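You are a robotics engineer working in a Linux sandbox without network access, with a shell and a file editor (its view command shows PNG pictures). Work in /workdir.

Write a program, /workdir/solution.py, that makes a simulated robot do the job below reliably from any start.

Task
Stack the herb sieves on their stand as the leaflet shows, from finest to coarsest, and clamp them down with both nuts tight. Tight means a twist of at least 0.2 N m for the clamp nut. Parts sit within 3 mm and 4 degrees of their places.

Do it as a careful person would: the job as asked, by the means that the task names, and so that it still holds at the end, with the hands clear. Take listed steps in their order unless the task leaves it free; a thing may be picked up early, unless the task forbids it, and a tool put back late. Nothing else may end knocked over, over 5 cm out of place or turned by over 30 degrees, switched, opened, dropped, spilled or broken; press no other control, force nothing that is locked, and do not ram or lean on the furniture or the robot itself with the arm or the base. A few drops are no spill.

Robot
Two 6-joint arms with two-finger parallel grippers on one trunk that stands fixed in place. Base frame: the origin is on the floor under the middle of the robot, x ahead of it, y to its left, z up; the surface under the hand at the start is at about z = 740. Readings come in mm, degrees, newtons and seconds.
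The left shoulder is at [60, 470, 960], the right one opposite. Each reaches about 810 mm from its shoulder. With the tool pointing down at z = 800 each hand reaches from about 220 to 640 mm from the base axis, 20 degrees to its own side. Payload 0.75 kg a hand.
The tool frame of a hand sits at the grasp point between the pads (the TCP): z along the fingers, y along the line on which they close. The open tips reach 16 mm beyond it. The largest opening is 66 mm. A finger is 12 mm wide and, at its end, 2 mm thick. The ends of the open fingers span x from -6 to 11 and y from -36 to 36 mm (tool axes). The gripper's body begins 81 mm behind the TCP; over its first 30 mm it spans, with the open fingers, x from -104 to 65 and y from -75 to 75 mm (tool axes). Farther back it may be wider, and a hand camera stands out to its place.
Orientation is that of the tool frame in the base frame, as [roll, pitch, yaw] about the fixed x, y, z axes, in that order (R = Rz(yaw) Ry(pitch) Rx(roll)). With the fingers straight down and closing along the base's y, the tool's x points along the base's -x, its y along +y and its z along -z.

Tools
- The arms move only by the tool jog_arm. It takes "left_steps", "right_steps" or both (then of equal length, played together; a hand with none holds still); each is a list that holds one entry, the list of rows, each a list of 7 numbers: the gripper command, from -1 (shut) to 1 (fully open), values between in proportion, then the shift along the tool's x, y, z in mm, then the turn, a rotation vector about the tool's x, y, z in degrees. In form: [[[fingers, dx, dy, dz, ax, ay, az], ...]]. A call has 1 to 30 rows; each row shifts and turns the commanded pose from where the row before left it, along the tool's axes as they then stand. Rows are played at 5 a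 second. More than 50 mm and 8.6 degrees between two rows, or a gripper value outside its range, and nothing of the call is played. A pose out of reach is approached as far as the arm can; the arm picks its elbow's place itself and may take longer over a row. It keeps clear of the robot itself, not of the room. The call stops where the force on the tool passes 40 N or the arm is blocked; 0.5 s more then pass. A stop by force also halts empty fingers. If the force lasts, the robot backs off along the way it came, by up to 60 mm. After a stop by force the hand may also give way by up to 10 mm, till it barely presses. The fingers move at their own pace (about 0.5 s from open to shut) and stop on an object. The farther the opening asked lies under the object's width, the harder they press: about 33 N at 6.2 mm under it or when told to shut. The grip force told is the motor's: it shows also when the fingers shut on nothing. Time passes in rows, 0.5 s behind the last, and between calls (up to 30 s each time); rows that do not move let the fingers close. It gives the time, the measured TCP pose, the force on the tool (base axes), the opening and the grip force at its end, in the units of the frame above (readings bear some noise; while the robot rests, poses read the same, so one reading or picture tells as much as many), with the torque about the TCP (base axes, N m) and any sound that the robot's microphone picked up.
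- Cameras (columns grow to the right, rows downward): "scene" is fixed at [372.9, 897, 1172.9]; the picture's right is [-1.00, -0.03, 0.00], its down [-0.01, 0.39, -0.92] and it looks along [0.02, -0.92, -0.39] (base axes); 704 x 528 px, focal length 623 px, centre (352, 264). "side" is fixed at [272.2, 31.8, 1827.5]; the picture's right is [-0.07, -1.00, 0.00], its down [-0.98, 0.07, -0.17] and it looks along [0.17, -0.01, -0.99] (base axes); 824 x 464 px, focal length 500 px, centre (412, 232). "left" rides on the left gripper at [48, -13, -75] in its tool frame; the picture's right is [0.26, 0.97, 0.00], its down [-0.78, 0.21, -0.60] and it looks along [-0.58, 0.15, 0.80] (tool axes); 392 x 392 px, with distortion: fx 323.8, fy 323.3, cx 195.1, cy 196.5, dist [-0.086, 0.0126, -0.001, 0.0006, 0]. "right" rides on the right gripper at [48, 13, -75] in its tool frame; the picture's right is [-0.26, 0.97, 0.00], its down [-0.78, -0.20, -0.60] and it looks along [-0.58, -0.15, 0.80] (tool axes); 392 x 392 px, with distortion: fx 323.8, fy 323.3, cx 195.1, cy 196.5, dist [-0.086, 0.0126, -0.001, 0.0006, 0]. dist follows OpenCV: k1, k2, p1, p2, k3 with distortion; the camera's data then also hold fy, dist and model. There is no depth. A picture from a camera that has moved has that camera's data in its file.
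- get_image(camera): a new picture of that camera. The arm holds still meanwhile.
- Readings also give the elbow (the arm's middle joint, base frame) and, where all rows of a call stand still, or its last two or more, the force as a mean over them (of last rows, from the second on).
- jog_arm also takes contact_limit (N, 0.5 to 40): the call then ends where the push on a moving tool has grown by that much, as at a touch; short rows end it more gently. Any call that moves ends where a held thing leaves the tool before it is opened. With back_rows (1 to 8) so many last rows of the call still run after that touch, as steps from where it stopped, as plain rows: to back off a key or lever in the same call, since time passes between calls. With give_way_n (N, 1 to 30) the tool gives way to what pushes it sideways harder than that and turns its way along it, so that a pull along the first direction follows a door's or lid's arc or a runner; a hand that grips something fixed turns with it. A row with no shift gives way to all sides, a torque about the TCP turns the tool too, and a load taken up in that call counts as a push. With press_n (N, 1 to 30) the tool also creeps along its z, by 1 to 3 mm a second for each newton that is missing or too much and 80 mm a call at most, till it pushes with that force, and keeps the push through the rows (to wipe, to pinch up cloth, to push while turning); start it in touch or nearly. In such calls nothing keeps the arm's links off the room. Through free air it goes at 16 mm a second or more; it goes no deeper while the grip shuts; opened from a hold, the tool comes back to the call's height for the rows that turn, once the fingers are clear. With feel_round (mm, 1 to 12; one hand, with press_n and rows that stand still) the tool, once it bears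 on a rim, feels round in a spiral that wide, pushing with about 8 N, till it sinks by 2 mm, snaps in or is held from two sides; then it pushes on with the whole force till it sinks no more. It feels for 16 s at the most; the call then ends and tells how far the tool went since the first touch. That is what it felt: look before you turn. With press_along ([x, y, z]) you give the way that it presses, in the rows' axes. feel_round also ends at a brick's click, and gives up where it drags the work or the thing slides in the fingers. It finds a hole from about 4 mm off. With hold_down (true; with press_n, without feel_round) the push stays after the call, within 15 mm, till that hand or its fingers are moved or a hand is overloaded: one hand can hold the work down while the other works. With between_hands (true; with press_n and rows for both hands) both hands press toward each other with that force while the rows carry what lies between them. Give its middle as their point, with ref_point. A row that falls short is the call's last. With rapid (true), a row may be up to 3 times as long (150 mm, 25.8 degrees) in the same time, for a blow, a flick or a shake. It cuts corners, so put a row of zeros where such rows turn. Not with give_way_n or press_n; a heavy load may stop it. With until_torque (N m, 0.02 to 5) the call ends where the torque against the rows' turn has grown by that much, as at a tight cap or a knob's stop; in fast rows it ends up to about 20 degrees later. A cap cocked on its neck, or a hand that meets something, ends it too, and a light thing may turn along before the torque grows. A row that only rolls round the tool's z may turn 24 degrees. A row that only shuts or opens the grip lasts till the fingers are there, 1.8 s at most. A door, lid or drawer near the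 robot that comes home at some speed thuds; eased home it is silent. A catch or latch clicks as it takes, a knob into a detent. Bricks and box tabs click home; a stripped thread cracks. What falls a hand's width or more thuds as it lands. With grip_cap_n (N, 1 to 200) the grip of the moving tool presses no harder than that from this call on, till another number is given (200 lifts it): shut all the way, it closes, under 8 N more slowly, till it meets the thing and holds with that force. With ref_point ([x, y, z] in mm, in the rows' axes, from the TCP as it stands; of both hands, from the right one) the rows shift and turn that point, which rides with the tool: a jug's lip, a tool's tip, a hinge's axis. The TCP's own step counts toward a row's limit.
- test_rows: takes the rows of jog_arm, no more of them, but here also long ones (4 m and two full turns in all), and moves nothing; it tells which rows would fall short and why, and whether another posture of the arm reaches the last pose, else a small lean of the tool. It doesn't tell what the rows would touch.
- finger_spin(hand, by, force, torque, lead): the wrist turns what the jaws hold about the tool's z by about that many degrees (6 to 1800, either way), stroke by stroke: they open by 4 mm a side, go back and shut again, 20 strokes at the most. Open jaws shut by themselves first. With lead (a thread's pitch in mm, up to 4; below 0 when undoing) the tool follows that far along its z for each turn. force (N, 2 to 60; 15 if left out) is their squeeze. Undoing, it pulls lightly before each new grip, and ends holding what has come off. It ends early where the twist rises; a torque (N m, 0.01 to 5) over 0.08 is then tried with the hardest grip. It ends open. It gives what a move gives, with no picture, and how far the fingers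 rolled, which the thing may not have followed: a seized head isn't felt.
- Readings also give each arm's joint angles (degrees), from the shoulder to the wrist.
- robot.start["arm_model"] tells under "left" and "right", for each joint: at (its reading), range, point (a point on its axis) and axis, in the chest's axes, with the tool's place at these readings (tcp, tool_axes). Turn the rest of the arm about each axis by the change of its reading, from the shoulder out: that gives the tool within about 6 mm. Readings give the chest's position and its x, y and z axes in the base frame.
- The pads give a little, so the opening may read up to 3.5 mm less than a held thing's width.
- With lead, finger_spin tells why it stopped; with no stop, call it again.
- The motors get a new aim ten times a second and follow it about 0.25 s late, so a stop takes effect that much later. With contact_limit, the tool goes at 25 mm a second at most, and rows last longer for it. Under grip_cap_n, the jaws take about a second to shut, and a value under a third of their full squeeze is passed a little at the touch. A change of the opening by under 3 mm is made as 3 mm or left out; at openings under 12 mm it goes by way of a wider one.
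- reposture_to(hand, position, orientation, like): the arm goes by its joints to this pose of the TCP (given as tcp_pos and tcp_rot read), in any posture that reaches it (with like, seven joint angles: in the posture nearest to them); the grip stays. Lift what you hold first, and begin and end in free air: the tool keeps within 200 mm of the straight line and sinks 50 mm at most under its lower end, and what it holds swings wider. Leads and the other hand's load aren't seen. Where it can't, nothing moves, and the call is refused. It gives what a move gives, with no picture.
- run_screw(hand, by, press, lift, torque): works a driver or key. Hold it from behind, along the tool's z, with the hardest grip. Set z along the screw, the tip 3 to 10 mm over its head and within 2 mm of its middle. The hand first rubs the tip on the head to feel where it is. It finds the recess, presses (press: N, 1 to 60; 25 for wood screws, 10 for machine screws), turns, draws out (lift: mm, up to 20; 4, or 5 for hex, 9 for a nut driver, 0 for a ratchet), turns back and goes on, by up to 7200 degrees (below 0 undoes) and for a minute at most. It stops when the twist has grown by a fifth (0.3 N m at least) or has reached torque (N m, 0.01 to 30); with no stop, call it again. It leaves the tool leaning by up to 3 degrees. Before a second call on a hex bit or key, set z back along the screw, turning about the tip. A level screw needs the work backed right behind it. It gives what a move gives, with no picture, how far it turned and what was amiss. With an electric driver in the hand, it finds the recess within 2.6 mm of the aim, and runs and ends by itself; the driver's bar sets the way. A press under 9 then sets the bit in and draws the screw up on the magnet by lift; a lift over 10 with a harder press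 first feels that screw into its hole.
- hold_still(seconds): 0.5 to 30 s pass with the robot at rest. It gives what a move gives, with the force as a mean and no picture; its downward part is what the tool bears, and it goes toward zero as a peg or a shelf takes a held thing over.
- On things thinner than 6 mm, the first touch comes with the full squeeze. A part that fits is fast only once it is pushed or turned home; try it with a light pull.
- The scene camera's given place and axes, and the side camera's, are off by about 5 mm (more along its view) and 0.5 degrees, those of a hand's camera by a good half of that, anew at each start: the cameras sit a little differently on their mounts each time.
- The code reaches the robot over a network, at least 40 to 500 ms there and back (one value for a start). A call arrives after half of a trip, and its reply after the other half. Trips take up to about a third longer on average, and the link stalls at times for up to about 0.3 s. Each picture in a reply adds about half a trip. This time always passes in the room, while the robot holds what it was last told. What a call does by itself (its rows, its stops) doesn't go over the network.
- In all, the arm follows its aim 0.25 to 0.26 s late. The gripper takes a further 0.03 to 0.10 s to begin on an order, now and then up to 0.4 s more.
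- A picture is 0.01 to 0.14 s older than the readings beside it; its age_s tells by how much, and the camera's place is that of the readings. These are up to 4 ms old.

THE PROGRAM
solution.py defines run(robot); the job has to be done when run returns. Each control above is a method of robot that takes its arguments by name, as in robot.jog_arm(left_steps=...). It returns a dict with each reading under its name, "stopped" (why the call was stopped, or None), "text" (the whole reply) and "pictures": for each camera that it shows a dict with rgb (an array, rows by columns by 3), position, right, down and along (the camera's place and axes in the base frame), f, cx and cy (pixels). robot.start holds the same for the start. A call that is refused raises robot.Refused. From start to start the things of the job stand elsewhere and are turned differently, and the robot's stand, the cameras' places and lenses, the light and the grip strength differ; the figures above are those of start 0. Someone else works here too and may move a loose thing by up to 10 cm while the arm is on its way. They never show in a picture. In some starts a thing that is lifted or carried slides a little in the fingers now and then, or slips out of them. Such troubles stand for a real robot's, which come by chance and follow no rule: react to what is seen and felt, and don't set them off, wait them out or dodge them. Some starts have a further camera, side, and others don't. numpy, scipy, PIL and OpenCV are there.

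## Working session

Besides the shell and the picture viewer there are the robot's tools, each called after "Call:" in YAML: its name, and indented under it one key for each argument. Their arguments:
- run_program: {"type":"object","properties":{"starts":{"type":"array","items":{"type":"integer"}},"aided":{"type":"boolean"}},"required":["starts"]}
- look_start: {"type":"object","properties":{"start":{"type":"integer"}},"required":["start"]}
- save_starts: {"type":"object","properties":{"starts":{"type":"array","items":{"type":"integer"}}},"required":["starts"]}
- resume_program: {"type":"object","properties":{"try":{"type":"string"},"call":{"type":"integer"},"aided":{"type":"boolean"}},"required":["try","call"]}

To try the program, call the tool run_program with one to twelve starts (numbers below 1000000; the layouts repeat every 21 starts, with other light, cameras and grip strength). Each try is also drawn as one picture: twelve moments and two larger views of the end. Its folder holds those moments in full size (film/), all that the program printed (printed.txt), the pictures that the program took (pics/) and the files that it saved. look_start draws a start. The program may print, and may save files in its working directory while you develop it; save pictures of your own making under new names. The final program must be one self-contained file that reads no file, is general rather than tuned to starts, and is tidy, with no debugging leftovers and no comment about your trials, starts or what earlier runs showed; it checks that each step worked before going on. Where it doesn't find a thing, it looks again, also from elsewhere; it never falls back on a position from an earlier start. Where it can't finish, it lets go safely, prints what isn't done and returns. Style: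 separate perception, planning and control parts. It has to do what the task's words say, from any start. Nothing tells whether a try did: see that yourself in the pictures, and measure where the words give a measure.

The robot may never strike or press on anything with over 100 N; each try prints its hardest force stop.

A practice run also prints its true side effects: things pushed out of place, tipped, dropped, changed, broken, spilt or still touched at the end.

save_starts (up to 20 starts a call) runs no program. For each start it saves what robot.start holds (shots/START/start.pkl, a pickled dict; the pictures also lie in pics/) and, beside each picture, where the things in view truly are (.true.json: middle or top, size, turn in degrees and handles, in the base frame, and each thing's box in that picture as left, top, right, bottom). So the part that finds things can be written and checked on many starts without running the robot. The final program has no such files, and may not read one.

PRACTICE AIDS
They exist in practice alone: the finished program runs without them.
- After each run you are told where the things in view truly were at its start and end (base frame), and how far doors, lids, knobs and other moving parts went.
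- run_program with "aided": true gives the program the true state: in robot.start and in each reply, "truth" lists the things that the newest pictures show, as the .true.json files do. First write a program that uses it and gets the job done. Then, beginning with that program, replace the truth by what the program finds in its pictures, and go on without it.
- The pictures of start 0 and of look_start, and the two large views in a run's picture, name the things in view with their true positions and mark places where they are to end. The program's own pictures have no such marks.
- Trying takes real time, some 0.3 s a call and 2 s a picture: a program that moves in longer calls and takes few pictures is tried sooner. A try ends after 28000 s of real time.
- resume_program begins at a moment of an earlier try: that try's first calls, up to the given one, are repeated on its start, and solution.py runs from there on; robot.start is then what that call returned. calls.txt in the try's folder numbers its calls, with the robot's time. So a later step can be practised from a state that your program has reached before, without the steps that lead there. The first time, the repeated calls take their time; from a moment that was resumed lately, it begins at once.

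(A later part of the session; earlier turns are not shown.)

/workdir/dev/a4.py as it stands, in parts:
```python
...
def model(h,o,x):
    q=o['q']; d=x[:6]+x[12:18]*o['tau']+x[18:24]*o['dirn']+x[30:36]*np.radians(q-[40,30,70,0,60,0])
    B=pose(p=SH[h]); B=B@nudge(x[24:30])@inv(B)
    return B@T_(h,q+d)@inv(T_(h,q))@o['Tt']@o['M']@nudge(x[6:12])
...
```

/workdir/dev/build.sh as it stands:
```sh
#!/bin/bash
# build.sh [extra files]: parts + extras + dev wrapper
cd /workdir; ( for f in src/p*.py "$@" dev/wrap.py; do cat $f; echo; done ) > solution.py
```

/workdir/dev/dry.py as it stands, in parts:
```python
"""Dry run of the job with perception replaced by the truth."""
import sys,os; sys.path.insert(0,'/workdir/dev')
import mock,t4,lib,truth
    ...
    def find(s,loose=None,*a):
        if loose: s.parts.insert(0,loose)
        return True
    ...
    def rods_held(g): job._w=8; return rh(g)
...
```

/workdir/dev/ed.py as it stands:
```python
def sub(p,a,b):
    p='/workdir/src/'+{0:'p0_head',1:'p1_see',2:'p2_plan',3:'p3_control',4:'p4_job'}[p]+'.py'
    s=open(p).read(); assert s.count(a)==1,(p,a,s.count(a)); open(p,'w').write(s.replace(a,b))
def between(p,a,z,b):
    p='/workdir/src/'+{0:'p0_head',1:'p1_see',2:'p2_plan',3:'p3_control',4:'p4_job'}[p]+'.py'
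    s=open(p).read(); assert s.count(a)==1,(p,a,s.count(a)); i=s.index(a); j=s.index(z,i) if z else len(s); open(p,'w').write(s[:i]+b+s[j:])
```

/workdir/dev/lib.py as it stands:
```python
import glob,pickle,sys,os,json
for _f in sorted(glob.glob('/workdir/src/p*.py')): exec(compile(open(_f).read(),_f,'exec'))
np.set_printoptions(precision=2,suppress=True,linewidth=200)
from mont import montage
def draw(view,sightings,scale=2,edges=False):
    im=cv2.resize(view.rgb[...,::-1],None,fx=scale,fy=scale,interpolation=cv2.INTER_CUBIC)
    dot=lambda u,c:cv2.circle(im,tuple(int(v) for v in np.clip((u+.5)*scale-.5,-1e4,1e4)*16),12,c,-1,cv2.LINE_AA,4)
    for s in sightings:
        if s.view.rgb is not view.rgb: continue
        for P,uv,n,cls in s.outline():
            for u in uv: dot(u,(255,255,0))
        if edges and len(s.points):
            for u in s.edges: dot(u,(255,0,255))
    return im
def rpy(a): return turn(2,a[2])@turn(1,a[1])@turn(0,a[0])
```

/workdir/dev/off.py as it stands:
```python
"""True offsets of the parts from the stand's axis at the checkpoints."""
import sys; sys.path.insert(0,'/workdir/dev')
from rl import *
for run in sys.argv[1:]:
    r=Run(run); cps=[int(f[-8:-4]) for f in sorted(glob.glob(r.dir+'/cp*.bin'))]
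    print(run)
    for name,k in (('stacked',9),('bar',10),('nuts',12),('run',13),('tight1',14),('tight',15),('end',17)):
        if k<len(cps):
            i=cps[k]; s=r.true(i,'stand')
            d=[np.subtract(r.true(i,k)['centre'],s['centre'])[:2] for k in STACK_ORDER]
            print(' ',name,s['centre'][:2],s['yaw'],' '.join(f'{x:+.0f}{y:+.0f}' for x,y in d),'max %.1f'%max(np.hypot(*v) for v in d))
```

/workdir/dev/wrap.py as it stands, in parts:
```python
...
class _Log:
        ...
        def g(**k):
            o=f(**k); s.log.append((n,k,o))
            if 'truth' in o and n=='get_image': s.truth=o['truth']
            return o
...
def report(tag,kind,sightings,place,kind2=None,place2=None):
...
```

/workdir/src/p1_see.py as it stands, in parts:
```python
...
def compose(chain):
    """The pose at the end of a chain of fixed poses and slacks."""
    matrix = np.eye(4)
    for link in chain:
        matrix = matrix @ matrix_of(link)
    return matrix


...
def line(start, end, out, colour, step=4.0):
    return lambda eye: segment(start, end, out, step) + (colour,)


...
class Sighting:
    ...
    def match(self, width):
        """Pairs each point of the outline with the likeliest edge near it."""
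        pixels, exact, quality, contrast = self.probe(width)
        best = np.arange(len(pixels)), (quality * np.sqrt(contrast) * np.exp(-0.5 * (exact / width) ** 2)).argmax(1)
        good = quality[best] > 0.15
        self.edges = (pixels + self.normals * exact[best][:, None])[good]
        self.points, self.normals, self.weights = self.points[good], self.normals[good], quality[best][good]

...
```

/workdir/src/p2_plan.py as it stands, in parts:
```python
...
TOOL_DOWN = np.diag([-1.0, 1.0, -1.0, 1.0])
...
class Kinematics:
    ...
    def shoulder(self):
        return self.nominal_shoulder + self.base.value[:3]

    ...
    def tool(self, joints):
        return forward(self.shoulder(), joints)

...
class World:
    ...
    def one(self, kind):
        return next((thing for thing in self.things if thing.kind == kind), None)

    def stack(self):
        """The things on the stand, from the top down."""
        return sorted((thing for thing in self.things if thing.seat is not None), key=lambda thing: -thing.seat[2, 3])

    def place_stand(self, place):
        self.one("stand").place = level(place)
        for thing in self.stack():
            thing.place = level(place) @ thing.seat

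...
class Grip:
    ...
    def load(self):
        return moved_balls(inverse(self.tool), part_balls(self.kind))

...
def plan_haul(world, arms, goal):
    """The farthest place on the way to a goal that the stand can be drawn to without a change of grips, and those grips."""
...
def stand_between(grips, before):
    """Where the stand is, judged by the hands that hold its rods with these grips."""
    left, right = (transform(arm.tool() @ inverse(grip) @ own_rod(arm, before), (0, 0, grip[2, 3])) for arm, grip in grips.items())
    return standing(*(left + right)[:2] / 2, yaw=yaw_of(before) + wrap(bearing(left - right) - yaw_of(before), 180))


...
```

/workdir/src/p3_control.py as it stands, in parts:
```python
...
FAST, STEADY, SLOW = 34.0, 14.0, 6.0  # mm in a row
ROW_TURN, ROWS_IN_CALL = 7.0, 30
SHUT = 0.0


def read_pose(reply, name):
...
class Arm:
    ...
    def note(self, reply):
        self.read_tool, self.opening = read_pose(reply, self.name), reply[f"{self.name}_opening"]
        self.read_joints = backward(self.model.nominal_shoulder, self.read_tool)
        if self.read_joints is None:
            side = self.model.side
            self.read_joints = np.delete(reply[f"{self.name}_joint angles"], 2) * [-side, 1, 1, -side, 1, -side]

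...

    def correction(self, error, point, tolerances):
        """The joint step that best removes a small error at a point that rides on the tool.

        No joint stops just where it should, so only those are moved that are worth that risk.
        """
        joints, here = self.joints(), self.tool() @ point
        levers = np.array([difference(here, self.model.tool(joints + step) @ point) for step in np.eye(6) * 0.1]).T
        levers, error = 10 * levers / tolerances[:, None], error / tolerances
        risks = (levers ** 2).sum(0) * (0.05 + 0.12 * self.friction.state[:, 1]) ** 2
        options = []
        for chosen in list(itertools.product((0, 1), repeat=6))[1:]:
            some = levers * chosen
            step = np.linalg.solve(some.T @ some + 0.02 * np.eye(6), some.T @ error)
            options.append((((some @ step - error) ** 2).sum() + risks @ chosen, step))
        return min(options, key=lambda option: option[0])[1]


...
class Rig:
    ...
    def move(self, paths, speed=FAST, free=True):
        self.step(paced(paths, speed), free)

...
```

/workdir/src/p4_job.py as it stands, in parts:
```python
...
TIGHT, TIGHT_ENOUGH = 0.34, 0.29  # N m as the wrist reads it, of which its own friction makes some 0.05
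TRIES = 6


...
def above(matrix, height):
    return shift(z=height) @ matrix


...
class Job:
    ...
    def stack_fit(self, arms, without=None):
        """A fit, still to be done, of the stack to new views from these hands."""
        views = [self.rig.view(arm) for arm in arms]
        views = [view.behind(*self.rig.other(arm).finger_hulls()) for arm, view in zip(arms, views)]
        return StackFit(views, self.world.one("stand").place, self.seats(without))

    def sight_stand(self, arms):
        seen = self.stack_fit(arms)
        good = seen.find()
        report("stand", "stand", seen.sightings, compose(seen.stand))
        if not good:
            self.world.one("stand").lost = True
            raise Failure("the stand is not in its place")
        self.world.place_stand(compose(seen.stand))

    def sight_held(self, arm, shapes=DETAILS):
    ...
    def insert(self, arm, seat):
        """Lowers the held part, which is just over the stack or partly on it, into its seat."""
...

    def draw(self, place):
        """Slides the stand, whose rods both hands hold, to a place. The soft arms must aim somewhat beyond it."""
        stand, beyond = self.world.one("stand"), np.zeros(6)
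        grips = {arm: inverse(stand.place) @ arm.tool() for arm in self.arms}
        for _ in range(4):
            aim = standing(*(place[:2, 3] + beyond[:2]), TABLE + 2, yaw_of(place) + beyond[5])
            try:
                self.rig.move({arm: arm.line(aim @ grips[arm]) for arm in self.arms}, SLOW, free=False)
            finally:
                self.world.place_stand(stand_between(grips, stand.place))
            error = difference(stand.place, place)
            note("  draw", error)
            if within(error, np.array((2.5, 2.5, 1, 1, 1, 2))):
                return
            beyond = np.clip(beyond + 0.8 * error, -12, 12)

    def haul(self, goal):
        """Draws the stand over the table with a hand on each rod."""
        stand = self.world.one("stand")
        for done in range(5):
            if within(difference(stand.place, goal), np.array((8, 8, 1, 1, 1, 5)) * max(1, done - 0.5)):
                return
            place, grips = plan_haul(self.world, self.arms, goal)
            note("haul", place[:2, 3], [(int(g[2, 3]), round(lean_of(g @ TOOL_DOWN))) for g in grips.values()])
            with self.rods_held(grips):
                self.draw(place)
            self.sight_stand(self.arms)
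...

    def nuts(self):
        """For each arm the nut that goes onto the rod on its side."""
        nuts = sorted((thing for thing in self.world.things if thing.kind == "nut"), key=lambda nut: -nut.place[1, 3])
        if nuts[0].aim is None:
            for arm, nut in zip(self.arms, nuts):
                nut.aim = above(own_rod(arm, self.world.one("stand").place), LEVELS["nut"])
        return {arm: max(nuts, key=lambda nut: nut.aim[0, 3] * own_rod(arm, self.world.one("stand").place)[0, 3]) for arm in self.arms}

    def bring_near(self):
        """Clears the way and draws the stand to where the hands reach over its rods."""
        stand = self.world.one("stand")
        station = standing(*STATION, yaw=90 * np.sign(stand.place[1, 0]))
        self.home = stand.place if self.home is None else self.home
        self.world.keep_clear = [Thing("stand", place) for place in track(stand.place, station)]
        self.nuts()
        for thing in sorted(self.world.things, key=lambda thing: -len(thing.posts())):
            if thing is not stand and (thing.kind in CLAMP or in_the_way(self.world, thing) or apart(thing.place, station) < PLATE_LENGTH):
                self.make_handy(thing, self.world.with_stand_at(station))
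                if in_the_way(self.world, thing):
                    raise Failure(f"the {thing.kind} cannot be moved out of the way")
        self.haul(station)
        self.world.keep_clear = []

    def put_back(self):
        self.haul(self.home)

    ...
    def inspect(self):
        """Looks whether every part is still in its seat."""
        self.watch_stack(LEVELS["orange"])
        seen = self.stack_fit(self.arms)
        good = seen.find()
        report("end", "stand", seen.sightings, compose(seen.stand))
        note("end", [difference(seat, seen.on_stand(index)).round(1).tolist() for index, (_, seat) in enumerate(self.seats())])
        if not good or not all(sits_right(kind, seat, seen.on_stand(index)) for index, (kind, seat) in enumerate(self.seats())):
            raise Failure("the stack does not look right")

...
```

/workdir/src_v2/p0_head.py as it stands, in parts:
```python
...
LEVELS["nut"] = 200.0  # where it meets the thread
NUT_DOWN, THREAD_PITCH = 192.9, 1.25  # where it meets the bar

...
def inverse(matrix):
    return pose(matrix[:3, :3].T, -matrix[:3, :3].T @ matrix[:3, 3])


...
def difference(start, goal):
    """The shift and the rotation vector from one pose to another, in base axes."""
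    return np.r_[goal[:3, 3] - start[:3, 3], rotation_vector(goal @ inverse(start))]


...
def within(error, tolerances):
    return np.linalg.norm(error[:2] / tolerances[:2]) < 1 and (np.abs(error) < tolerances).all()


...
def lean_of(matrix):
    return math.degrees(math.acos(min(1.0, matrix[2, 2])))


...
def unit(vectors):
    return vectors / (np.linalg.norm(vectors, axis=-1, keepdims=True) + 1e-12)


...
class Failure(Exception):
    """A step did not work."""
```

```bash
cd /workdir/dev && cat > /tmp/e1.py <<'E'
import sys; sys.path.insert(0,'/workdir/dev')
from ed import *
between(4,'    def draw(self, place):','    def nuts(self):','''    def draw(self, place):
        """Slides the stand, whose rods both hands hold, to a place. It counts as lost till it is seen again."""
        stand = self.world.one("stand")
        grips = {arm: inverse(stand.place) @ arm.tool() for arm in self.arms}
        pull = unit(place[:3, 3] - stand.place[:3, 3]) * (LADEN_DRAG if self.world.stack() else DRAG) / 2
        paths = {arm: [arm.pulling(joints, pull) for joints in arm.line(above(place, 2) @ grips[arm])] for arm in self.arms}
        stand.lost = True
        try:
            self.rig.move(paths, SLOW, free=False)
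        finally:
            self.world.place_stand(stand_between(grips, stand.place))
        note("  draw", difference(stand.place, place), [arm.opening for arm in self.arms])

    def haul(self, goal, near):
        """Draws the stand over the table with a hand on each rod, till it is about so near to a goal (mm)."""
        for leeway in (1, 1, 1.25, 1.5, 1.75):
            if within(difference(self.world.one("stand").place, goal), np.array((1, 1, 1, 1, 1, 0.6)) * near * leeway):
                return
            place, grips = plan_haul(self.world, self.arms, goal)
            note("haul", place[:2, 3], [(int(g[2, 3]), round(lean_of(g @ TOOL_DOWN))) for g in grips.values()])
            with self.rods_held(grips):
                self.draw(place)
            self.sight_stand(self.arms)
        raise Failure("the stand does not follow the hands")

''')
sub(4,'self.haul(station)','self.haul(station, 8)')
sub(4,'self.haul(self.home)','self.haul(self.home, 20)')
sub(4,'''        good = seen.find()
        report("stand", "stand", seen.sightings, compose(seen.stand))
        if not good:
            self.world.one("stand").lost = True
            raise Failure("the stand is not in its place")
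        self.world.place_stand(compose(seen.stand))
''','''        stand.lost = not seen.find()
        report("stand", "stand", seen.sightings, compose(seen.stand))
        if stand.lost:
            raise Failure("the stand is not in its place")
        self.world.place_stand(compose(seen.stand))
        return seen
''')
sub(4,'''    def sight_stand(self, arms):
        seen = self.stack_fit(arms)
''','''    def sight_stand(self, arms):
        stand, seen = self.world.one("stand"), self.stack_fit(arms)
''')
sub(4,'''        seen = self.stack_fit(self.arms)
        good = seen.find()
        report("end", "stand", seen.sightings, compose(seen.stand))
''','''        seen = self.sight_stand(self.arms)
''')
sub(4,'if not good or not all(sits_right','if not all(sits_right')
sub(4,'TRIES = 6\n','DRAG, LADEN_DRAG = 9.0, 22.0  # N that it takes to slide the stand\nTRIES = 6\n')
sub(3,'''    def correction(self, error''','''    def pulling(self, joints, force):
        """The posture to aim at, so as to be in a given one while the hand exerts a force. The swing joint yields most."""
        lever = (self.model.tool(joints)[:3, 3] - self.model.shoulder()) / 1000
        return joints + np.eye(6)[0] * np.cross(lever, force)[2] / SWING_STIFFNESS

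    def correction(self, error''')
sub(3,'SHUT = 0.0\n','SHUT = 0.0\nSWING_STIFFNESS = 2.5  # N m for each degree\n')
sub(0,'NUT_DOWN, THREAD_PITCH = 192.9','NUT_DOWN, THREAD_PITCH = 192.4')
E
python3 /tmp/e1.py && cd /workdir && dev/build.sh && (OMP_NUM_THREADS=1 python3 dev/dry.py all 1 6 & OMP_NUM_THREADS=1 python3 dev/dry.py all 7 8; wait)
```

```text
7 [381, 2667] carry bar right 0 [ 400. -200.]
8 [401, 2798] carry bar right 0 [ 360. -180.]; carry nut left 0 [440. 200.]; green left 46 1
1 [399, 2835] carry bar right 0 [ 430. -200.]; carry green left 0 [439. 237.]; yellow left 46 1
6 [422, 2990] carry bar right 0 [ 340. -240.]; carry green right 20 [ 513. -338.]; carry purple right 0 [ 320. -383.]; carry nut left 46 [492. 144.]; pan right 41 -1; yellow left 41 1
```

Call:
run_program:
  starts: [1,6,7,8]
  aided: true

```text
start 1: the program ran to its end; ended at 1247 s after 773 calls; force stops 0; side effects: none; picture: runs/031_start1/film.png
truly, at the start (base frame, mm): catch pan middle [348.0, -248.0, 753.0], turned -172.0 degrees; green sieve middle [355.0, 24.0, 753.0], turned -48.0 degrees; red sieve middle [337.0, 168.0, 753.0], turned -49.0 degrees; blue sieve middle [650.0, -183.0, 753.0], turned -166.0 degrees; yellow sieve middle [727.0, 233.0, 753.0], turned 84.0 degrees; purple sieve middle [621.0, 154.0, 753.0], turned -174.0 degrees; orange sieve middle [349.0, -382.0, 753.0], turned -34.0 degrees; sieve lid middle [626.0, -299.0, 753.0], turned -92.0 degrees; clamp bar middle [372.0, -132.0, 755.0], turned 155.0 degrees; clamp nut middle [514.0, 354.0, 749.0], turned -29.0 degrees; clamp nut middle [572.0, -427.0, 749.0], turned -87.0 degrees; sieve stand middle [570.0, -20.0, 847.0], turned -90.0 degrees
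truly, at the end (base frame, mm): catch pan middle [562.0, -17.0, 772.0], turned -121.0 degrees; green sieve middle [562.0, -17.0, 791.0], turned -118.0 degrees; red sieve middle [562.0, -17.0, 810.0], turned -59.0 degrees; blue sieve middle [563.0, -17.0, 829.0], turned -162.0 degrees; yellow sieve middle [562.0, -16.0, 848.0], turned 84.0 degrees; purple sieve middle [563.0, -17.0, 867.0], turned -168.0 degrees; orange sieve middle [564.0, -17.0, 886.0], turned 55.0 degrees; sieve lid middle [563.0, -17.0, 905.0], turned -42.0 degrees; clamp bar middle [563.0, -17.0, 917.0], turned 87.0 degrees; clamp nut middle [566.0, 48.0, 942.0], turned -49.0 degrees; clamp nut middle [558.0, -80.0, 941.0], turned -117.0 degrees
The sieves are stacked and clamped.
calls 773 pics 218 cpu 180

start 6: the program ran to its end; ended at 2413 s after 1536 calls; force stops 0; side effects: none; picture: runs/031_start6/film.png
truly, at the start (base frame, mm): catch pan middle [670.0, -123.0, 753.0], turned 94.0 degrees; green sieve middle [489.0, -18.0, 753.0], turned 100.0 degrees; red sieve middle [374.0, 161.0, 753.0], turned -52.0 degrees; blue sieve middle [594.0, -368.0, 753.0], turned -60.0 degrees; yellow sieve middle [650.0, 98.0, 753.0], turned -161.0 degrees; purple sieve middle [342.0, -50.0, 753.0], turned 20.0 degrees; orange sieve middle [382.0, -326.0, 753.0], turned -83.0 degrees; sieve lid middle [385.0, -481.0, 753.0], turned 159.0 degrees; clamp bar middle [362.0, -201.0, 755.0], turned -177.0 degrees; clamp nut middle [569.0, -30.0, 749.0], turned 24.0 degrees; clamp nut middle [305.0, -146.0, 749.0], turned 64.0 degrees; sieve stand middle [520.0, -170.0, 847.0], turned -90.0 degrees
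truly, at the end (base frame, mm): catch pan middle [507.0, -156.0, 772.0], turned 100.0 degrees; green sieve middle [508.0, -156.0, 791.0], turned 85.0 degrees; red sieve middle [508.0, -156.0, 810.0], turned -40.0 degrees; blue sieve middle [508.0, -157.0, 829.0], turned 18.0 degrees; yellow sieve middle [507.0, -157.0, 848.0], turned -146.0 degrees; purple sieve middle [507.0, -157.0, 867.0], turned 101.0 degrees; orange sieve middle [507.0, -158.0, 886.0], turned -10.0 degrees; sieve lid middle [507.0, -159.0, 905.0], turned 173.0 degrees; clamp bar middle [508.0, -157.0, 917.0], turned -90.0 degrees; clamp nut middle [506.0, -93.0, 942.0], turned -135.0 degrees; clamp nut middle [507.0, -221.0, 942.0], turned -10.0 degrees; sieve stand middle [507.0, -157.0, 847.0], turned -90.0 degrees; cooling coil middle [340.0, 750.0, 793.0], turned -90.0 degrees; tall tripod middle [535.0, 665.0, 789.0], turned -90.0 degrees; parts block middle [340.0, 750.0, 750.0], turned -90.0 degrees
976   ! a nut does not come tight
1101   ! a nut does not come tight
1220   ! a nut does not come tight
1342   ! a nut does not come tight
The sieves are stacked and clamped.
calls 1536 pics 351 cpu 275

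start 7: the program ran to its end; ended at 1271 s after 780 calls; force stops 0; side effects: none; picture: runs/031_start7/film.png
truly, at the start (base frame, mm): catch pan middle [572.0, -371.0, 753.0], turned -171.0 degrees; green sieve middle [479.0, 224.0, 753.0], turned 90.0 degrees; red sieve middle [540.0, 330.0, 753.0], turned -13.0 degrees; blue sieve middle [540.0, -115.0, 753.0], turned 14.0 degrees; yellow sieve middle [360.0, 411.0, 753.0], turned -125.0 degrees; purple sieve middle [638.0, 201.0, 753.0], turned 110.0 degrees; orange sieve middle [361.0, 143.0, 753.0], turned 14.0 degrees; sieve lid middle [541.0, -249.0, 753.0], turned -62.0 degrees; clamp bar middle [406.0, -150.0, 755.0], turned -75.0 degrees; clamp nut middle [376.0, 233.0, 749.0], turned 159.0 degrees; clamp nut middle [456.0, -400.0, 749.0], turned -156.0 degrees; sieve stand middle [520.0, 30.0, 847.0], turned -90.0 degrees
truly, at the end (base frame, mm): catch pan middle [511.0, 29.0, 772.0], turned -88.0 degrees; green sieve middle [511.0, 30.0, 791.0], turned 28.0 degrees; red sieve middle [511.0, 29.0, 810.0], turned -89.0 degrees; blue sieve middle [511.0, 28.0, 829.0], turned 2.0 degrees; yellow sieve middle [512.0, 29.0, 848.0], turned 153.0 degrees; purple sieve middle [512.0, 29.0, 867.0], turned 101.0 degrees; orange sieve middle [512.0, 29.0, 886.0], turned 49.0 degrees; sieve lid middle [512.0, 28.0, 905.0], turned -22.0 degrees; clamp bar middle [512.0, 29.0, 917.0], turned -91.0 degrees; clamp nut middle [512.0, 93.0, 942.0], turned 174.0 degrees; clamp nut middle [511.0, -35.0, 941.0], turned -169.0 degrees
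The sieves are stacked and clamped.
calls 780 pics 224 cpu 187

start 8: the program ran to its end; ended at 1761 s after 896 calls; force stops 0; side effects: none; picture: runs/031_start8/film.png
truly, at the start (base frame, mm): catch pan middle [321.0, -317.0, 753.0], turned -161.0 degrees; green sieve middle [728.0, 235.0, 753.0], turned 160.0 degrees; red sieve middle [357.0, 344.0, 753.0], turned 143.0 degrees; blue sieve middle [636.0, -156.0, 753.0], turned 99.0 degrees; yellow sieve middle [367.0, 197.0, 753.0], turned 75.0 degrees; purple sieve middle [588.0, 139.0, 753.0], turned -57.0 degrees; orange sieve middle [466.0, -247.0, 753.0], turned -46.0 degrees; sieve lid middle [631.0, -310.0, 753.0], turned 54.0 degrees; clamp bar middle [416.0, -92.0, 755.0], turned 77.0 degrees; clamp nut middle [405.0, 91.0, 749.0], turned -177.0 degrees; clamp nut middle [524.0, -423.0, 749.0], turned 25.0 degrees; sieve stand middle [520.0, -70.0, 847.0], turned -90.0 degrees
truly, at the end (base frame, mm): catch pan middle [517.0, -63.0, 772.0], turned -85.0 degrees; green sieve middle [517.0, -63.0, 791.0], turned 164.0 degrees; red sieve middle [518.0, -63.0, 810.0], turned 70.0 degrees; blue sieve middle [517.0, -62.0, 829.0], turned 87.0 degrees; yellow sieve middle [518.0, -63.0, 848.0], turned 21.0 degrees; purple sieve middle [517.0, -63.0, 867.0], turned -38.0 degrees; orange sieve middle [518.0, -64.0, 886.0], turned 27.0 degrees; sieve lid middle [518.0, -64.0, 905.0], turned 99.0 degrees; clamp bar middle [516.0, -63.0, 917.0], turned 90.0 degrees; clamp nut middle [516.0, 1.0, 942.0], turned 98.0 degrees; clamp nut middle [518.0, -127.0, 942.0], turned 159.0 degrees
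789   ! a nut is not down on the bar
The sieves are stacked and clamped.
calls 896 pics 243 cpu 189
```

```bash
cd /workdir; for r in runs/031_*; do echo $r; grep -E "draw|haul|!|# end" $r/report.txt | cut -c1-170; done; grep -E "twist|run|seated nut|cp" runs/031_start6/report.txt | sed -n '14,90p' | cut -c1-120
```

```text
runs/031_start1
60 # haul [375.   0.] [(90, 50), (90, 50)]
71 #   draw [ 0.5  1.   0.   0.   0.  -2. ] [7.6, 7.6]
742 # haul [573.3 -26.4] [(90, 50), (90, 50)]
758 #   draw [ 5.5 -2.   0.   0.   0.   3. ] [7.6, 7.6]
771 # end [[0.3, 0.2, 0.6, -0.1, 0.3, -0.0], [-0.3, 0.2, 0.9, -0.1, -0.2, -0.0], [-0.6, -0.9, -0.4, -0.8, -0.1, -0.0], [-0.5, -1.1, 0.1, 0.1, -0.0, -0.0], [-0.9, -1.5, -0
runs/031_start6
126 # haul [411.4 -43.7] [(110, 50), (90, 50)]
137 #   draw [ 3.4  4.5  0.   0.   0.  -4.1] [7.7, 7.7]
142 # haul [375.   0.] [(90, 50), (90, 50)]
154 #   draw [-0.3  5.2  0.   0.   0.  -3.4] [7.7, 7.7]
976 #   ! a nut does not come tight
1101 #   ! a nut does not come tight
1220 #   ! a nut does not come tight
1342 #   ! a nut does not come tight
1487 # haul [ 486.2 -133.2] [(90, 50), (90, 50)]
1501 #   draw [ 9.1 -2.7  0.   0.   0.   0.3] [4.2, 7.7]
1506 # haul [ 520.8 -174.8] [(110, 50), (75, 55)]
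1519 #   draw [ 6.9 -5.6  0.   0.   0.   2.1] [3.5, 7.7]
1534 # end [[-0.2, 0.3, 0.7, -0.1, 0.0, 0.0], [-0.2, -0.1, 0.0, 0.5, 0.2, -0.0], [-0.2, -0.9, -0.3, -0.8, 0.1, -0.1], [-2.0, 0.2, 0.2, 0.0, -0.1, -0.0], [-1.6, -0.5, -0.1
runs/031_start7
62 # haul [375.   0.] [(90, 50), (90, 50)]
77 #   draw [-4.  -1.2  0.   0.   0.   1.2] [7.6, 7.6]
752 # haul [523.1  27.4] [(90, 50), (90, 50)]
764 #   draw [6.3 0.5 0.  0.  0.  0.6] [7.6, 7.6]
778 # end [[-0.1, -0.0, 0.6, 0.0, -0.1, -0.0], [0.1, 0.2, -0.0, 0.2, -0.2, -0.0], [-0.4, -0.2, -0.4, -0.4, 0.0, -0.4], [0.1, -1.2, 0.2, 0.1, 0.1, 0.0], [-0.4, -0.3, 0.0, 
runs/031_start8
78 # haul [375.   0.] [(90, 50), (90, 50)]
91 #   draw [-1.9  3.7  0.   0.   0.  -4. ] [7.8, 7.5]
789 #   ! a nut is not down on the bar
867 # haul [517.4 -67.7] [(90, 50), (90, 50)]
880 #   draw [ 2.2 -5.3  0.   0.   0.  -0.9] [7.5, 7.5]
894 # end [[-0.0, 0.0, -0.1, 0.1, -0.0, 0.0], [-0.0, -0.1, 0.6, 0.1, -0.2, 0.0], [-0.1, 0.4, -0.8, -0.6, 0.1, 0.1], [-1.5, -0.4, 0.1, 0.0, -0.1, 0.0], [-0.9, -0.5, -0.0, 
676  seated nut 132/138 all 901/1178 rel [  3.7 -63.  200.8] lean 0.6 | err [-1.   0.8  0.8] tilt 0
677 # cp
691  seated nut 127/138 all 328/407 rel [ -5.   63.4 202.5] lean 0.1 | err [1.  0.6 2.5] tilt 0
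698 #   run 199.0 0.01931364852363184
702  seated nut 125/138 all 315/398 rel [ -4.9  63.3 200.9] lean 0.1 | err [0.1 0.5 1.9] tilt 0
707 #   run 197.9 0.0703829746815485
711  seated nut 123/139 all 316/401 rel [ -4.7  63.3 199.9] lean 0.1 | err [0.2 0.5 1.9] tilt 0
714 #   run 196.9 0.09130639898569383
718  seated nut 123/139 all 318/407 rel [ -3.2  63.4 199. ] lean 0.1 | err [ 0.7 -0.4  2. ] tilt 0
721 #   run 195.8 0.0815317652447237
725  seated nut 126/139 all 326/406 rel [ -3.1  63.4 197.9] lean 0.1 | err [ 0.9 -0.4  1.9] tilt 0
727 #   run 194.8 0.045851458207072524
731  seated nut 127/139 all 319/401 rel [ -3.1  63.4 196.5] lean 0.1 | err [ 0.9 -0.4  1.5] tilt 0
738 #   run 193.8 0.0920662686263929
742  seated nut 121/138 all 318/401 rel [ -3.   63.3 195.7] lean 0.3 | err [ 0.9 -0.4  1.7] tilt 0
746 #   run 192.7 0.05248202317783941
750  seated nut 116/138 all 313/401 rel [ -3.   63.4 194.6] lean 0.2 | err [ 0.9 -0.4  1.6] tilt 0
752 #   run 192.4 0.08072206177392967
757 # cp
775  seated nut 120/137 all 437/588 rel [  2.4 -63.7 202.6] lean 0.0 | err [-0.6  0.1  2.6] tilt 0
778 #   run 199.0 0.029832829699121037
782  seated nut 110/136 all 416/584 rel [  2.8 -64.  202.1] lean 0.3 | err [-0.3 -0.1  3.1] tilt 0
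787 #   run 197.9 0.039628761344186414
791  seated nut 112/137 all 431/587 rel [  2.8 -63.9 200.3] lean 0.2 | err [-0.3 -0.   2.3] tilt 0
798 #   run 196.9 0.04846410529665562
802  seated nut 110/137 all 418/591 rel [  2.9 -64.  199.6] lean 0.1 | err [-0.2 -0.1  2.6] tilt 0
806 #   run 195.8 0.07099105440056483
810  seated nut 112/136 all 420/585 rel [  2.8 -63.9 198.6] lean 0.2 | err [-0.3 -0.1  2.6] tilt 0
813 #   run 194.8 0.030324333938292466
817  seated nut 109/136 all 413/593 rel [  2.9 -63.9 197.4] lean 0.0 | err [-0.2 -0.   2.4] tilt 0
820 #   run 193.8 0.08782831293095883
824  seated nut 94/137 all 408/590 rel [  2.7 -64.  196.3] lean 0.3 | err [-0.3 -0.2  2.3] tilt 0
831 #   run 192.7 0.061034543600263225
835  seated nut 92/137 all 403/596 rel [  2.7 -64.  194.8] lean 0.4 | err [-0.4 -0.2  1.8] tilt 0
842 #   run 192.4 0.0939863193941859
846  seated nut 107/132 all 611/871 rel [  2.3 -64.3 194.9] lean 0.2 | err [-0.6 -0.2  1.9] tilt 0
853 #   twist 0.15270910904855203 24.6 0.7412866298807956
854 #   twist 0.16081548258219086 24.6 0.5731254270277429
855 #   twist 0.229116824374151 24.6 0.7488203874908038
856 #   twist 0.3305886211211906 24.6 0.9053347736225325
857 #   twist 0.32973457203801465 24.6 1.189199658905048
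858 #   twist 0.34074097206635134 25.0 1.3971579561189291
859 #   twist 0.23121805249251992 25.6 1.6039860744017527
860 #   twist 0.09166565587903218 25.3 1.5431916661064955
864  seated nut 102/132 all 598/883 rel [  2.1 -64.  194.3] lean 0.2 | err [-0.8 -1.1  1.3] tilt 0
869 #   twist 0.11098078523549819 25.3 1.6008619974751248
870 #   twist 0.399755435031688 25.3 2.8716877948841253
874  seated nut 98/132 all 573/858 rel [  2.2 -64.2 194.8] lean 0.3 | err [-0.8 -1.2  1.8] tilt 0
877 #   twist 0.1130266578684636 25.3 0.8228950981971519
878 #   twist 0.3016580862146058 25.3 2.1633425042466854
879 #   twist 0.1392210763298703 25.3 4.186933235204439
883  seated nut 99/132 all 573/848 rel [  2.2 -64.2 194.8] lean 0.3 | err [-0.7 -0.2  1.8] tilt 0
888 #   twist 0.07010456552240112 25.3 0.3011623105313539
889 #   twist 0.25479508626735353 25.3 0.6114155318623168
890 #   twist 0.17223498041887245 25.6 0.583414926741768
891 #   twist 0.05761243955284423 25.0 0.7344367890262603
895  seated nut 103/132 all 578/855 rel [  2.3 -64.1 194.9] lean 0.1 | err [-0.6 -0.1  1.9] tilt 0
899 #   twist 0.0736082144089648 25.3 0.7956908183646261
900 #   twist 0.3229210363646066 25.3 2.2553870526672832
901 #   twist 0.19210007256283237 25.3 4.241340886770019
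905  seated nut 108/133 all 608/885 rel [  2.6 -64.1 194.8] lean 0.2 | err [-0.3 -0.1  1.8] tilt 0
911 #   twist 0.10286428917496901 25.6 0.22229396147324013
912 #   twist 0.30970492535906197 25.3 0.4592268521466075
913 #   twist 0.20899448061696824 25.6 0.22980768627306483
914 #   twist 0.05219683452168961 25.3 0.13733992639492687
918  seated nut 100/132 all 574/862 rel [  2.7 -64.  194.5] lean 0.2 | err [-0.3 -0.   1.5] tilt 0
925 #   twist 0.1100501654055985 25.6 0.22628810451524423
926 #   twist 0.28955092868159354 25.3 0.4408402485784124
927 #   twist 0.1599908352238244 25.6 0.3219017908850415
931  seated nut 110/136 all 598/878 rel [  2.7 -64.  194.2] lean 0.1 | err [-0.2 -0.   1.2] tilt 0
939 #   twist 0.12256353138414591 25.6 0.23689538735278848
940 #   twist 0.33890238219447055 25.3 0.11008010945898711
941 #   twist 0.12052877796145244 25.6 0.7669529817453771
945  seated nut 102/132 all 570/845 rel [  2.8 -64.1 195.3] lean 0.5 | err [-0.1 -0.2  2.3] tilt 0
952 #   twist 0.10672105731640255 25.6 0.52780429189578
953 #   twist 0.31700211002555473 25.0 0.7163923210511385
954 #   twist 0.20677681102604537 25.6 0.770830977759908
```

View /workdir/runs/031_start6/film.png

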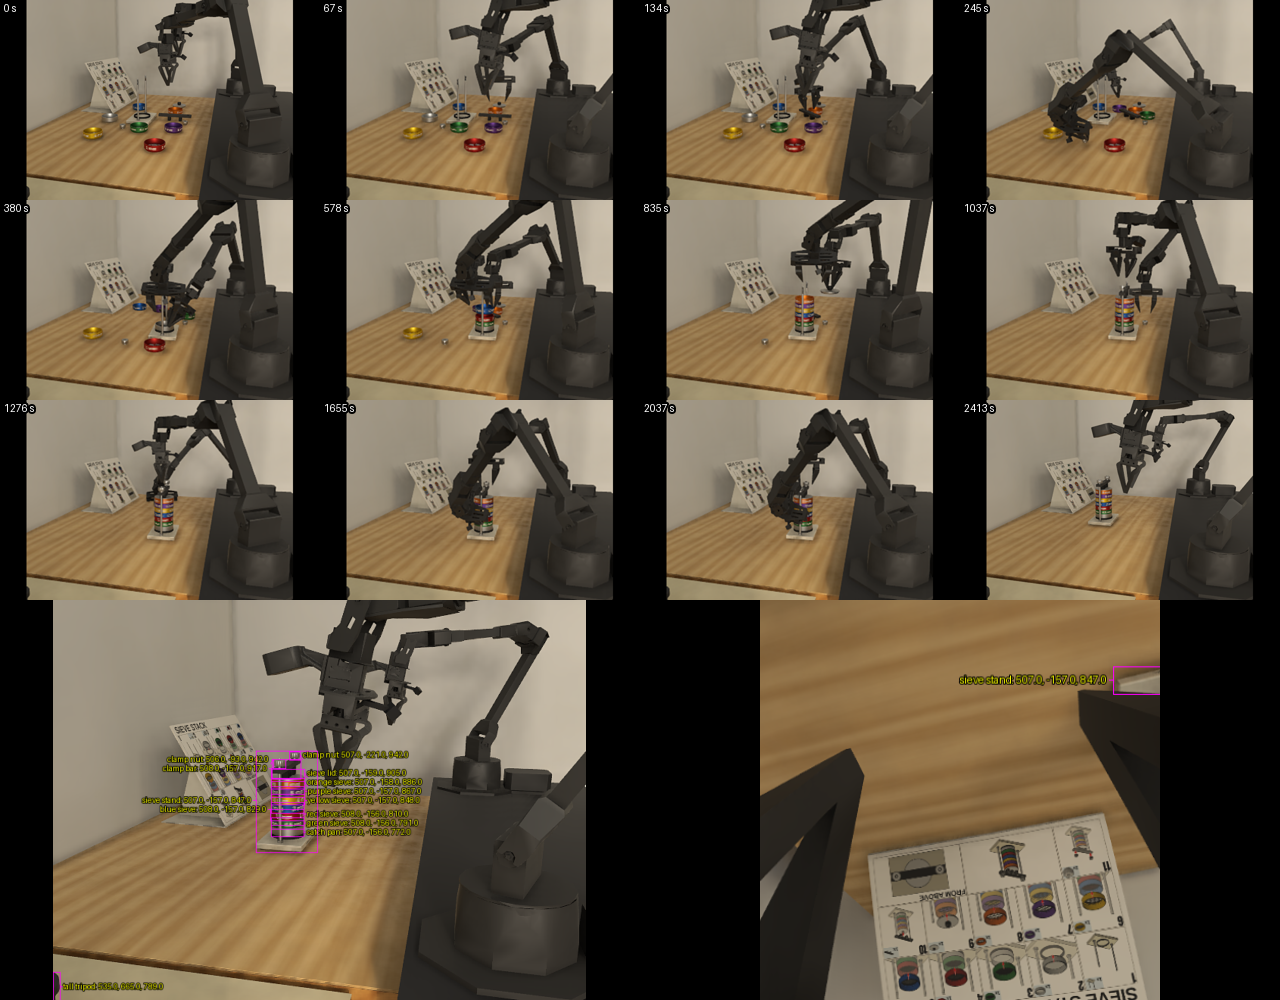

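```bash
cd /workdir && grep -E "twist|run|seated nut|cp|!" runs/031_start8/report.txt | awk '$1>690 && $1<870' | cut -c1-110 | sed -E 's/([0-9]\.[0-9]{2})[0-9]+/\1/g'; cat > /tmp/a2.py <<'E'
import pickle,glob,re,numpy as np
for d in sorted(glob.glob('runs/03[01]_*')+glob.glob('runs/029_*')):
    log=pickle.load(open(d+'/log.pkl','rb'))
    g=[np.median([o[a+'_gripper_force'] for n,k,o in log if a+'_opening' in o and 23<o[a+'_opening']<26.5 and o[a+'_gripper_force']>5] or [0]) for a in('left','right')]
    t=[float(l.split()[3]) for l in open(d+'/report.txt') if 'twist' in l and 'None' not in l]
    print(d,np.round(g,1),len(t),np.round(sorted(t)[-6:],2))
E
python3 /tmp/a2.py; OMP_NUM_THREADS=1 python3 dev/off.py 031_start1 031_start6 031_start7 031_start8
```

```text
697  seated nut 117/138 all 484/635 rel [  3.7 -63.6 201.7] lean 0.2 | err [0.9 0.2 1.7] tilt 0
705 #   run 199.0 0.01
709  seated nut 115/139 all 473/680 rel [  4.1 -63.7 201.2] lean 0.2 | err [1.1 0.1 1.2] tilt 0
712 #   run 197.9 0.04
716  seated nut 110/138 all 453/651 rel [  4.1 -63.6 200. ] lean 0.3 | err [1.2 0.1 1. ] tilt 0
723 #   run 196.9 0.06
727  seated nut 115/138 all 479/682 rel [  4.1 -63.6 199.2] lean 0.2 | err [0.1 0.1 1.2] tilt 0
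734 #   run 195.8 0.05
738  seated nut 117/139 all 475/667 rel [  4.2 -63.6 198.2] lean 0.2 | err [0.2 0.2 1.2] tilt 0
745 #   run 194.8 0.09
749  seated nut 117/138 all 459/656 rel [  4.  -63.6 197.2] lean 0.2 | err [0.1 0.2 1.2] tilt 0
756 #   run 193.8 0.02
760  seated nut 120/138 all 483/673 rel [  4.  -63.6 196.2] lean 0.3 | err [0.  0.1 1.2] tilt 0
765 #   run 192.7 0.06
769  seated nut 105/139 all 479/668 rel [  3.8 -63.8 194.6] lean 0.3 | err [-0.1 -0.   0.6] tilt 0
776 #   run 192.4 0.05
780  seated nut 106/130 all 653/875 rel [  3.8 -64.3 196.3] lean 0.3 | err [-0.1 -0.1  2.3] tilt 0
789 #   ! a nut is not down on the bar
803  seated nut 118/138 all 495/651 rel [  3.7 -63.7 195.4] lean 0.4 | err [-0.1  0.1  1.4] tilt 0
809 #   run 194.4 0.24
813  seated nut 103/139 all 454/651 rel [  4.  -63.7 193.5] lean 0.4 | err [-0.   0.1  0.5] tilt 0
820 #   run 194.3 None
824  seated nut 107/130 all 627/860 rel [  3.8 -64.1 194.9] lean 0.1 | err [-0.2  0.1  1.9] tilt 0
829 #   twist 0.37 24.4 0.51
830 #   twist 0.50 24.4 1.07
835 # cp
853  seated nut 120/138 all 394/547 rel [ -4.3  63.8 193.2] lean 0.2 | err [-0.4  0.8  0.2] tilt 0
861 #   twist 0.55 24.7 0.52
862 #   twist 0.39 25.5 0.77
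867 # cp
runs/029_start1 [33. 33.] 23 [0.28 0.28 0.32 0.4  0.42 0.49]
runs/029_start10 [32.9 33. ] 27 [0.32 0.32 0.34 0.35 0.39 0.4 ]
runs/029_start2 [ 0. 33.] 0 []
runs/029_start3 [32.9 32.9] 41 [0.27 0.3  0.33 0.35 0.37 0.46]
runs/029_start5 [33. 33.] 24 [0.25 0.3  0.31 0.36 0.4  0.47]
runs/029_start6 [0. 0.] 0 []
runs/030_start2 [32.9 32.8] 50 [0.29 0.31 0.33 0.36 0.39 0.4 ]
runs/030_start4 [27.  26.8] 38 [0.29 0.3  0.32 0.38 0.44 0.48]
runs/030_start6 [20.9 20.9] 42 [0.32 0.33 0.34 0.34 0.36 0.36]
runs/031_start1 [32.9 33.1] 30 [0.3  0.36 0.37 0.38 0.41 0.43]
runs/031_start6 [21. 21.] 125 [0.36 0.36 0.37 0.38 0.39 0.4 ]
runs/031_start7 [32.9 33. ] 33 [0.31 0.31 0.36 0.37 0.4  0.44]
runs/031_start8 [33. 33.] 4 [0.38 0.39 0.5  0.55]
031_start1
  stacked [370.0, 4.0] -87.0 +0-1 -1-1 -1-1 +0-1 -1+0 +0+0 +0-1 +0+0 max 1.4
  bar [370.0, 4.0] -87.0 +0-1 -1-1 -1-1 +0-1 -1+0 +0+0 +0-1 +0+0 max 1.4
  nuts [370.0, 4.0] -87.0 +0-1 -1-1 -1-1 +0-1 -1+0 +0+0 +0+0 +0+0 max 1.4
  run [371.0, 4.0] -88.0 +0-1 +0-1 +0+0 +0+0 +0+1 +1+0 +1+0 +1+1 max 1.4
  tight1 [372.0, 4.0] -89.0 +0-1 -1-1 -1-1 +0-1 +0+0 +0+0 +1-1 +0+0 max 1.4
  tight [371.0, 4.0] -89.0 +1-1 +0-1 +0-1 +1-1 +1+0 +1-1 +2-1 +2-1 max 2.2
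  end [562.0, -16.0] -93.0 +0-1 +0-1 +0-1 +1-1 +0+0 +1-1 +2-1 +1-1 max 2.2
031_start6
  stacked [372.0, -1.0] -86.0 +0+0 +1+0 +1+0 +1+0 +0-1 +0-1 +0-2 +0-2 max 2.0
  bar [372.0, -1.0] -86.0 +0+0 +1+0 +1+0 +1+0 +0-1 +0-1 +0-2 +0-2 max 2.0
  nuts [372.0, -1.0] -85.0 +0+0 +1+0 +1+0 +1+0 +0-1 +0-1 +0-2 +0-3 max 3.0
  run [374.0, -1.0] -87.0 +0+1 +1+1 +1+1 +1+0 +0+0 +0+0 +0-1 +0-2 max 2.0
  tight1 [378.0, -4.0] -88.0 +1+1 +1+1 +2+1 +1+0 +1+0 +1+0 +1-1 +1-2 max 2.2
  tight [378.0, -4.0] -88.0 +1+1 +1+1 +2+1 +1+0 +1+0 +1+0 +1-1 +1-2 max 2.2
  end [507.0, -157.0] -90.0 +0+1 +1+1 +1+1 +1+0 +0+0 +0+0 +0-1 +0-2 max 2.0
031_start7
  stacked [376.0, 4.0] -91.0 +0+1 +0+1 +0+0 +0+0 +0+1 +1+1 +1+1 +0+0 max 1.4
  bar [376.0, 4.0] -91.0 +0+1 +0+1 +0+0 +0+0 +0+1 +1+1 +1+1 +0+0 max 1.4
  nuts [376.0, 4.0] -91.0 +0+1 +0+1 +0+1 +0+0 +0+1 +1+1 +1+1 +0+0 max 1.4
  run [380.0, 5.0] -94.0 +0+1 +0+1 -1+0 +0+0 +0+0 +1+1 +0+1 +0+0 max 1.4
  tight1 [381.0, 4.0] -95.0 +0+0 +0+1 +0+0 +0+0 +0+0 +1+1 +1+0 +0-1 max 1.4
  tight [381.0, 3.0] -96.0 +0+1 +0+2 +0+1 +0+0 +0+1 +1+1 +1+1 +0+0 max 2.0
  end [511.0, 29.0] -91.0 +0+0 +0+1 +0+0 +0-1 +1+0 +1+0 +1+0 +1-1 max 1.4
031_start8
  stacked [380.0, -3.0] -86.0 +0-1 +0-1 +0+0 +0+0 +1+0 +0-1 +1-1 +1-2 max 2.2
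  bar [380.0, -3.0] -86.0 +0-1 +0-1 +0+0 +0+0 +0+0 +0-1 +1-1 +0-2 max 2.0
  nuts [380.0, -3.0] -86.0 +0+0 +0-1 +0+0 +0+1 +0+0 +0+0 +1-1 +0-2 max 2.0
  run [381.0, -3.0] -86.0 +0+0 +0+0 +1+0 +0+1 +1+1 +1+0 +1+0 +1-1 max 1.4
  tight1 [382.0, -3.0] -87.0 +0+0 +0-1 +0+0 +0+0 +0+0 +0-1 +1-1 +0-2 max 2.0
  tight [382.0, -3.0] -87.0 +0-1 +0-1 +0+0 +0+0 +0+0 +0-1 +1-1 +1-2 max 2.2
  end [517.0, -63.0] -89.0 +0+0 +0+0 +1+0 +0+1 +1+0 +0+0 +1-1 +1-1 max 1.4
```

```bash
cd /workdir && cat > dev/d13.py <<'E'
import sys,re,numpy as np
for r in sys.argv[1:]:
    last=None; out=[]; n=0
    for l in open(f'runs/{r}/report.txt'):
        m=re.match(r'(\d+)\s+(held|seated) (\w+) .* rel \[(.*?)\] lean (\S+)(?: \| err \[(.*?)\])?',l)
        if not m or m[3] in('nut','bar'): continue
        v=np.array(m[4].split(),float); e=np.array((m[6] or '0 0 0').split(),float)
        if m[2]=='held': last=(int(m[1]),v); n+=1
        else: out.append('%s n%d %+.1f%+.1f>%+.1f%+.1f(%d)'%(m[3][:3],n,*last[1][:2],*v[:2],int(m[1])-last[0])); n=0
    print(r,*out,sep=' | ')
E
python3 dev/d13.py 030_start2 030_start4 030_start6 031_start1 031_start6 031_start7 031_start8; grep -E "held lid|seated lid|  in|# lid" runs/031_start6/report.txt | awk '$1>470 && $1<530' | cut -c1-150
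```

```text
030_start2 | pan n4 +1.0+1.0>-0.1+0.0(10) | gre n8 +1.3+1.1>+0.7+0.2(8) | red n5 +1.4-0.5>+0.8+0.5(6) | blu n4 +0.1+1.2>+0.2-2.1(5) | yel n4 +0.2-1.2>+0.0-0.4(5) | pur n4 +0.6+0.5>+0.5+0.6(4) | ora n4 +0.9-0.2>+0.8+0.4(4) | lid n6 -0.1+1.1>+0.2+0.9(4)
030_start4 | pan n4 +0.6+0.0>+0.3-0.1(4) | gre n6 +1.1-0.2>+0.9+1.2(4) | red n4 +0.8+1.1>+0.6+0.6(9) | blu n4 -0.2-0.7>+0.5-0.8(4) | yel n4 -0.1+0.0>+0.6-0.0(4) | pur n4 +0.0-0.7>+0.6-1.2(4) | ora n4 +1.0+0.2>+1.2+0.1(4) | lid n4 +1.6-1.9>+0.3-0.4(5)
030_start6 | pan n4 +0.2-0.3>+0.0+0.3(4) | gre n6 +0.1-0.3>+0.3+0.1(4) | red n4 -0.1+0.8>+0.1+0.8(4) | blu n5 -0.3+1.6>-0.1+1.0(7) | yel n4 -0.3+0.1>+0.3-0.3(4) | pur n5 -0.0-0.6>-0.7-0.8(4) | ora n4 -1.2-1.9>-0.4+0.4(9) | lid n6 -0.4+0.8>-0.2+0.7(4)
031_start1 | pan n4 -0.4-0.7>-0.4-0.5(4) | gre n4 +1.0-0.4>-0.4-0.2(4) | red n4 -1.3-1.2>-0.9-0.2(10) | blu n4 +0.1-1.0>+0.5-0.8(4) | yel n4 -0.6-0.9>+0.4-0.1(4) | pur n5 -0.6-2.3>+0.1-0.8(6) | ora n4 +0.7-0.2>+0.5-0.2(4) | lid n4 +0.4-0.5>+0.6-0.9(4)
031_start6 | pan n4 +0.1+1.4>+0.6+1.1(7) | gre n9 -0.4-0.9>-0.4-0.5(4) | red n4 -1.3-0.7>-0.3-0.1(8) | blu n5 -0.2-0.1>+0.7+1.0(4) | yel n4 +0.2+0.8>+0.9+0.2(4) | pur n5 +0.8+1.2>-0.3-1.5(6) | ora n4 +0.2+1.1>+0.4+0.4(12) | lid n5 +1.0+2.2>-0.0-1.6(9)
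031_start7 | pan n4 -0.8-1.1>+0.7-0.2(6) | gre n4 +1.4-0.6>-0.3+0.2(6) | red n4 -0.7-0.2>-0.7+0.4(4) | blu n4 -0.4+0.2>+0.2+0.8(4) | yel n4 -0.0+0.0>+0.1+0.1(4) | pur n4 +0.5+0.2>+0.9-0.1(4) | ora n4 +0.4+0.5>+0.6+0.4(4) | lid n4 -0.2+0.1>-0.1+0.2(4)
031_start8 | pan n4 +0.3-0.4>-0.0-0.4(4) | gre n6 +1.5-0.6>-0.8-0.0(6) | red n4 +0.6-1.0>+0.6-1.0(4) | blu n4 +0.3-1.0>+0.7-0.7(4) | yel n4 +0.3+1.2>+0.6+0.4(4) | pur n4 +0.8-0.3>+0.6-0.8(4) | ora n4 -0.8+0.6>+1.1-0.5(6) | lid n4 +1.7-0.1>+0.6-0.9(10)
471 # lid right 10 0
489  held lid 60/65 all 407/556 rel [  1.3   1.  173.4] lean 0.7 | err [0.4 2.1 0.9] tilt 1
489 #   in 21.9 [ 1.  -1.2 21.4  0.6  0.2 -0. ]
493  held lid 60/65 all 408/557 rel [ -0.2   0.3 164.7] lean 0.6 | err [-0.2  1.4  1.2] tilt 1
503  held lid 60/65 all 395/543 rel [  0.4  -2.2 159.8] lean 0.9 | err [0.4 1.  0.3] tilt 1
513  held lid 59/65 all 395/542 rel [  1.1   0.6 163.6] lean 0.4 | err [-0.   1.7  1.1] tilt 0
516  held lid 61/64 all 329/494 rel [  1.    2.2 153.4] lean 0.1 | err [-0.2  2.2  1.9] tilt 0
516 #   in 1.4 [ 2.2 -0.9  1.4 -0.   0.1  0. ]
525  seated lid 69/79 all 375/522 rel [ -0.   -1.6 152.4] lean 0.4 | err [-0.2  0.7  0.9] tilt 0
```

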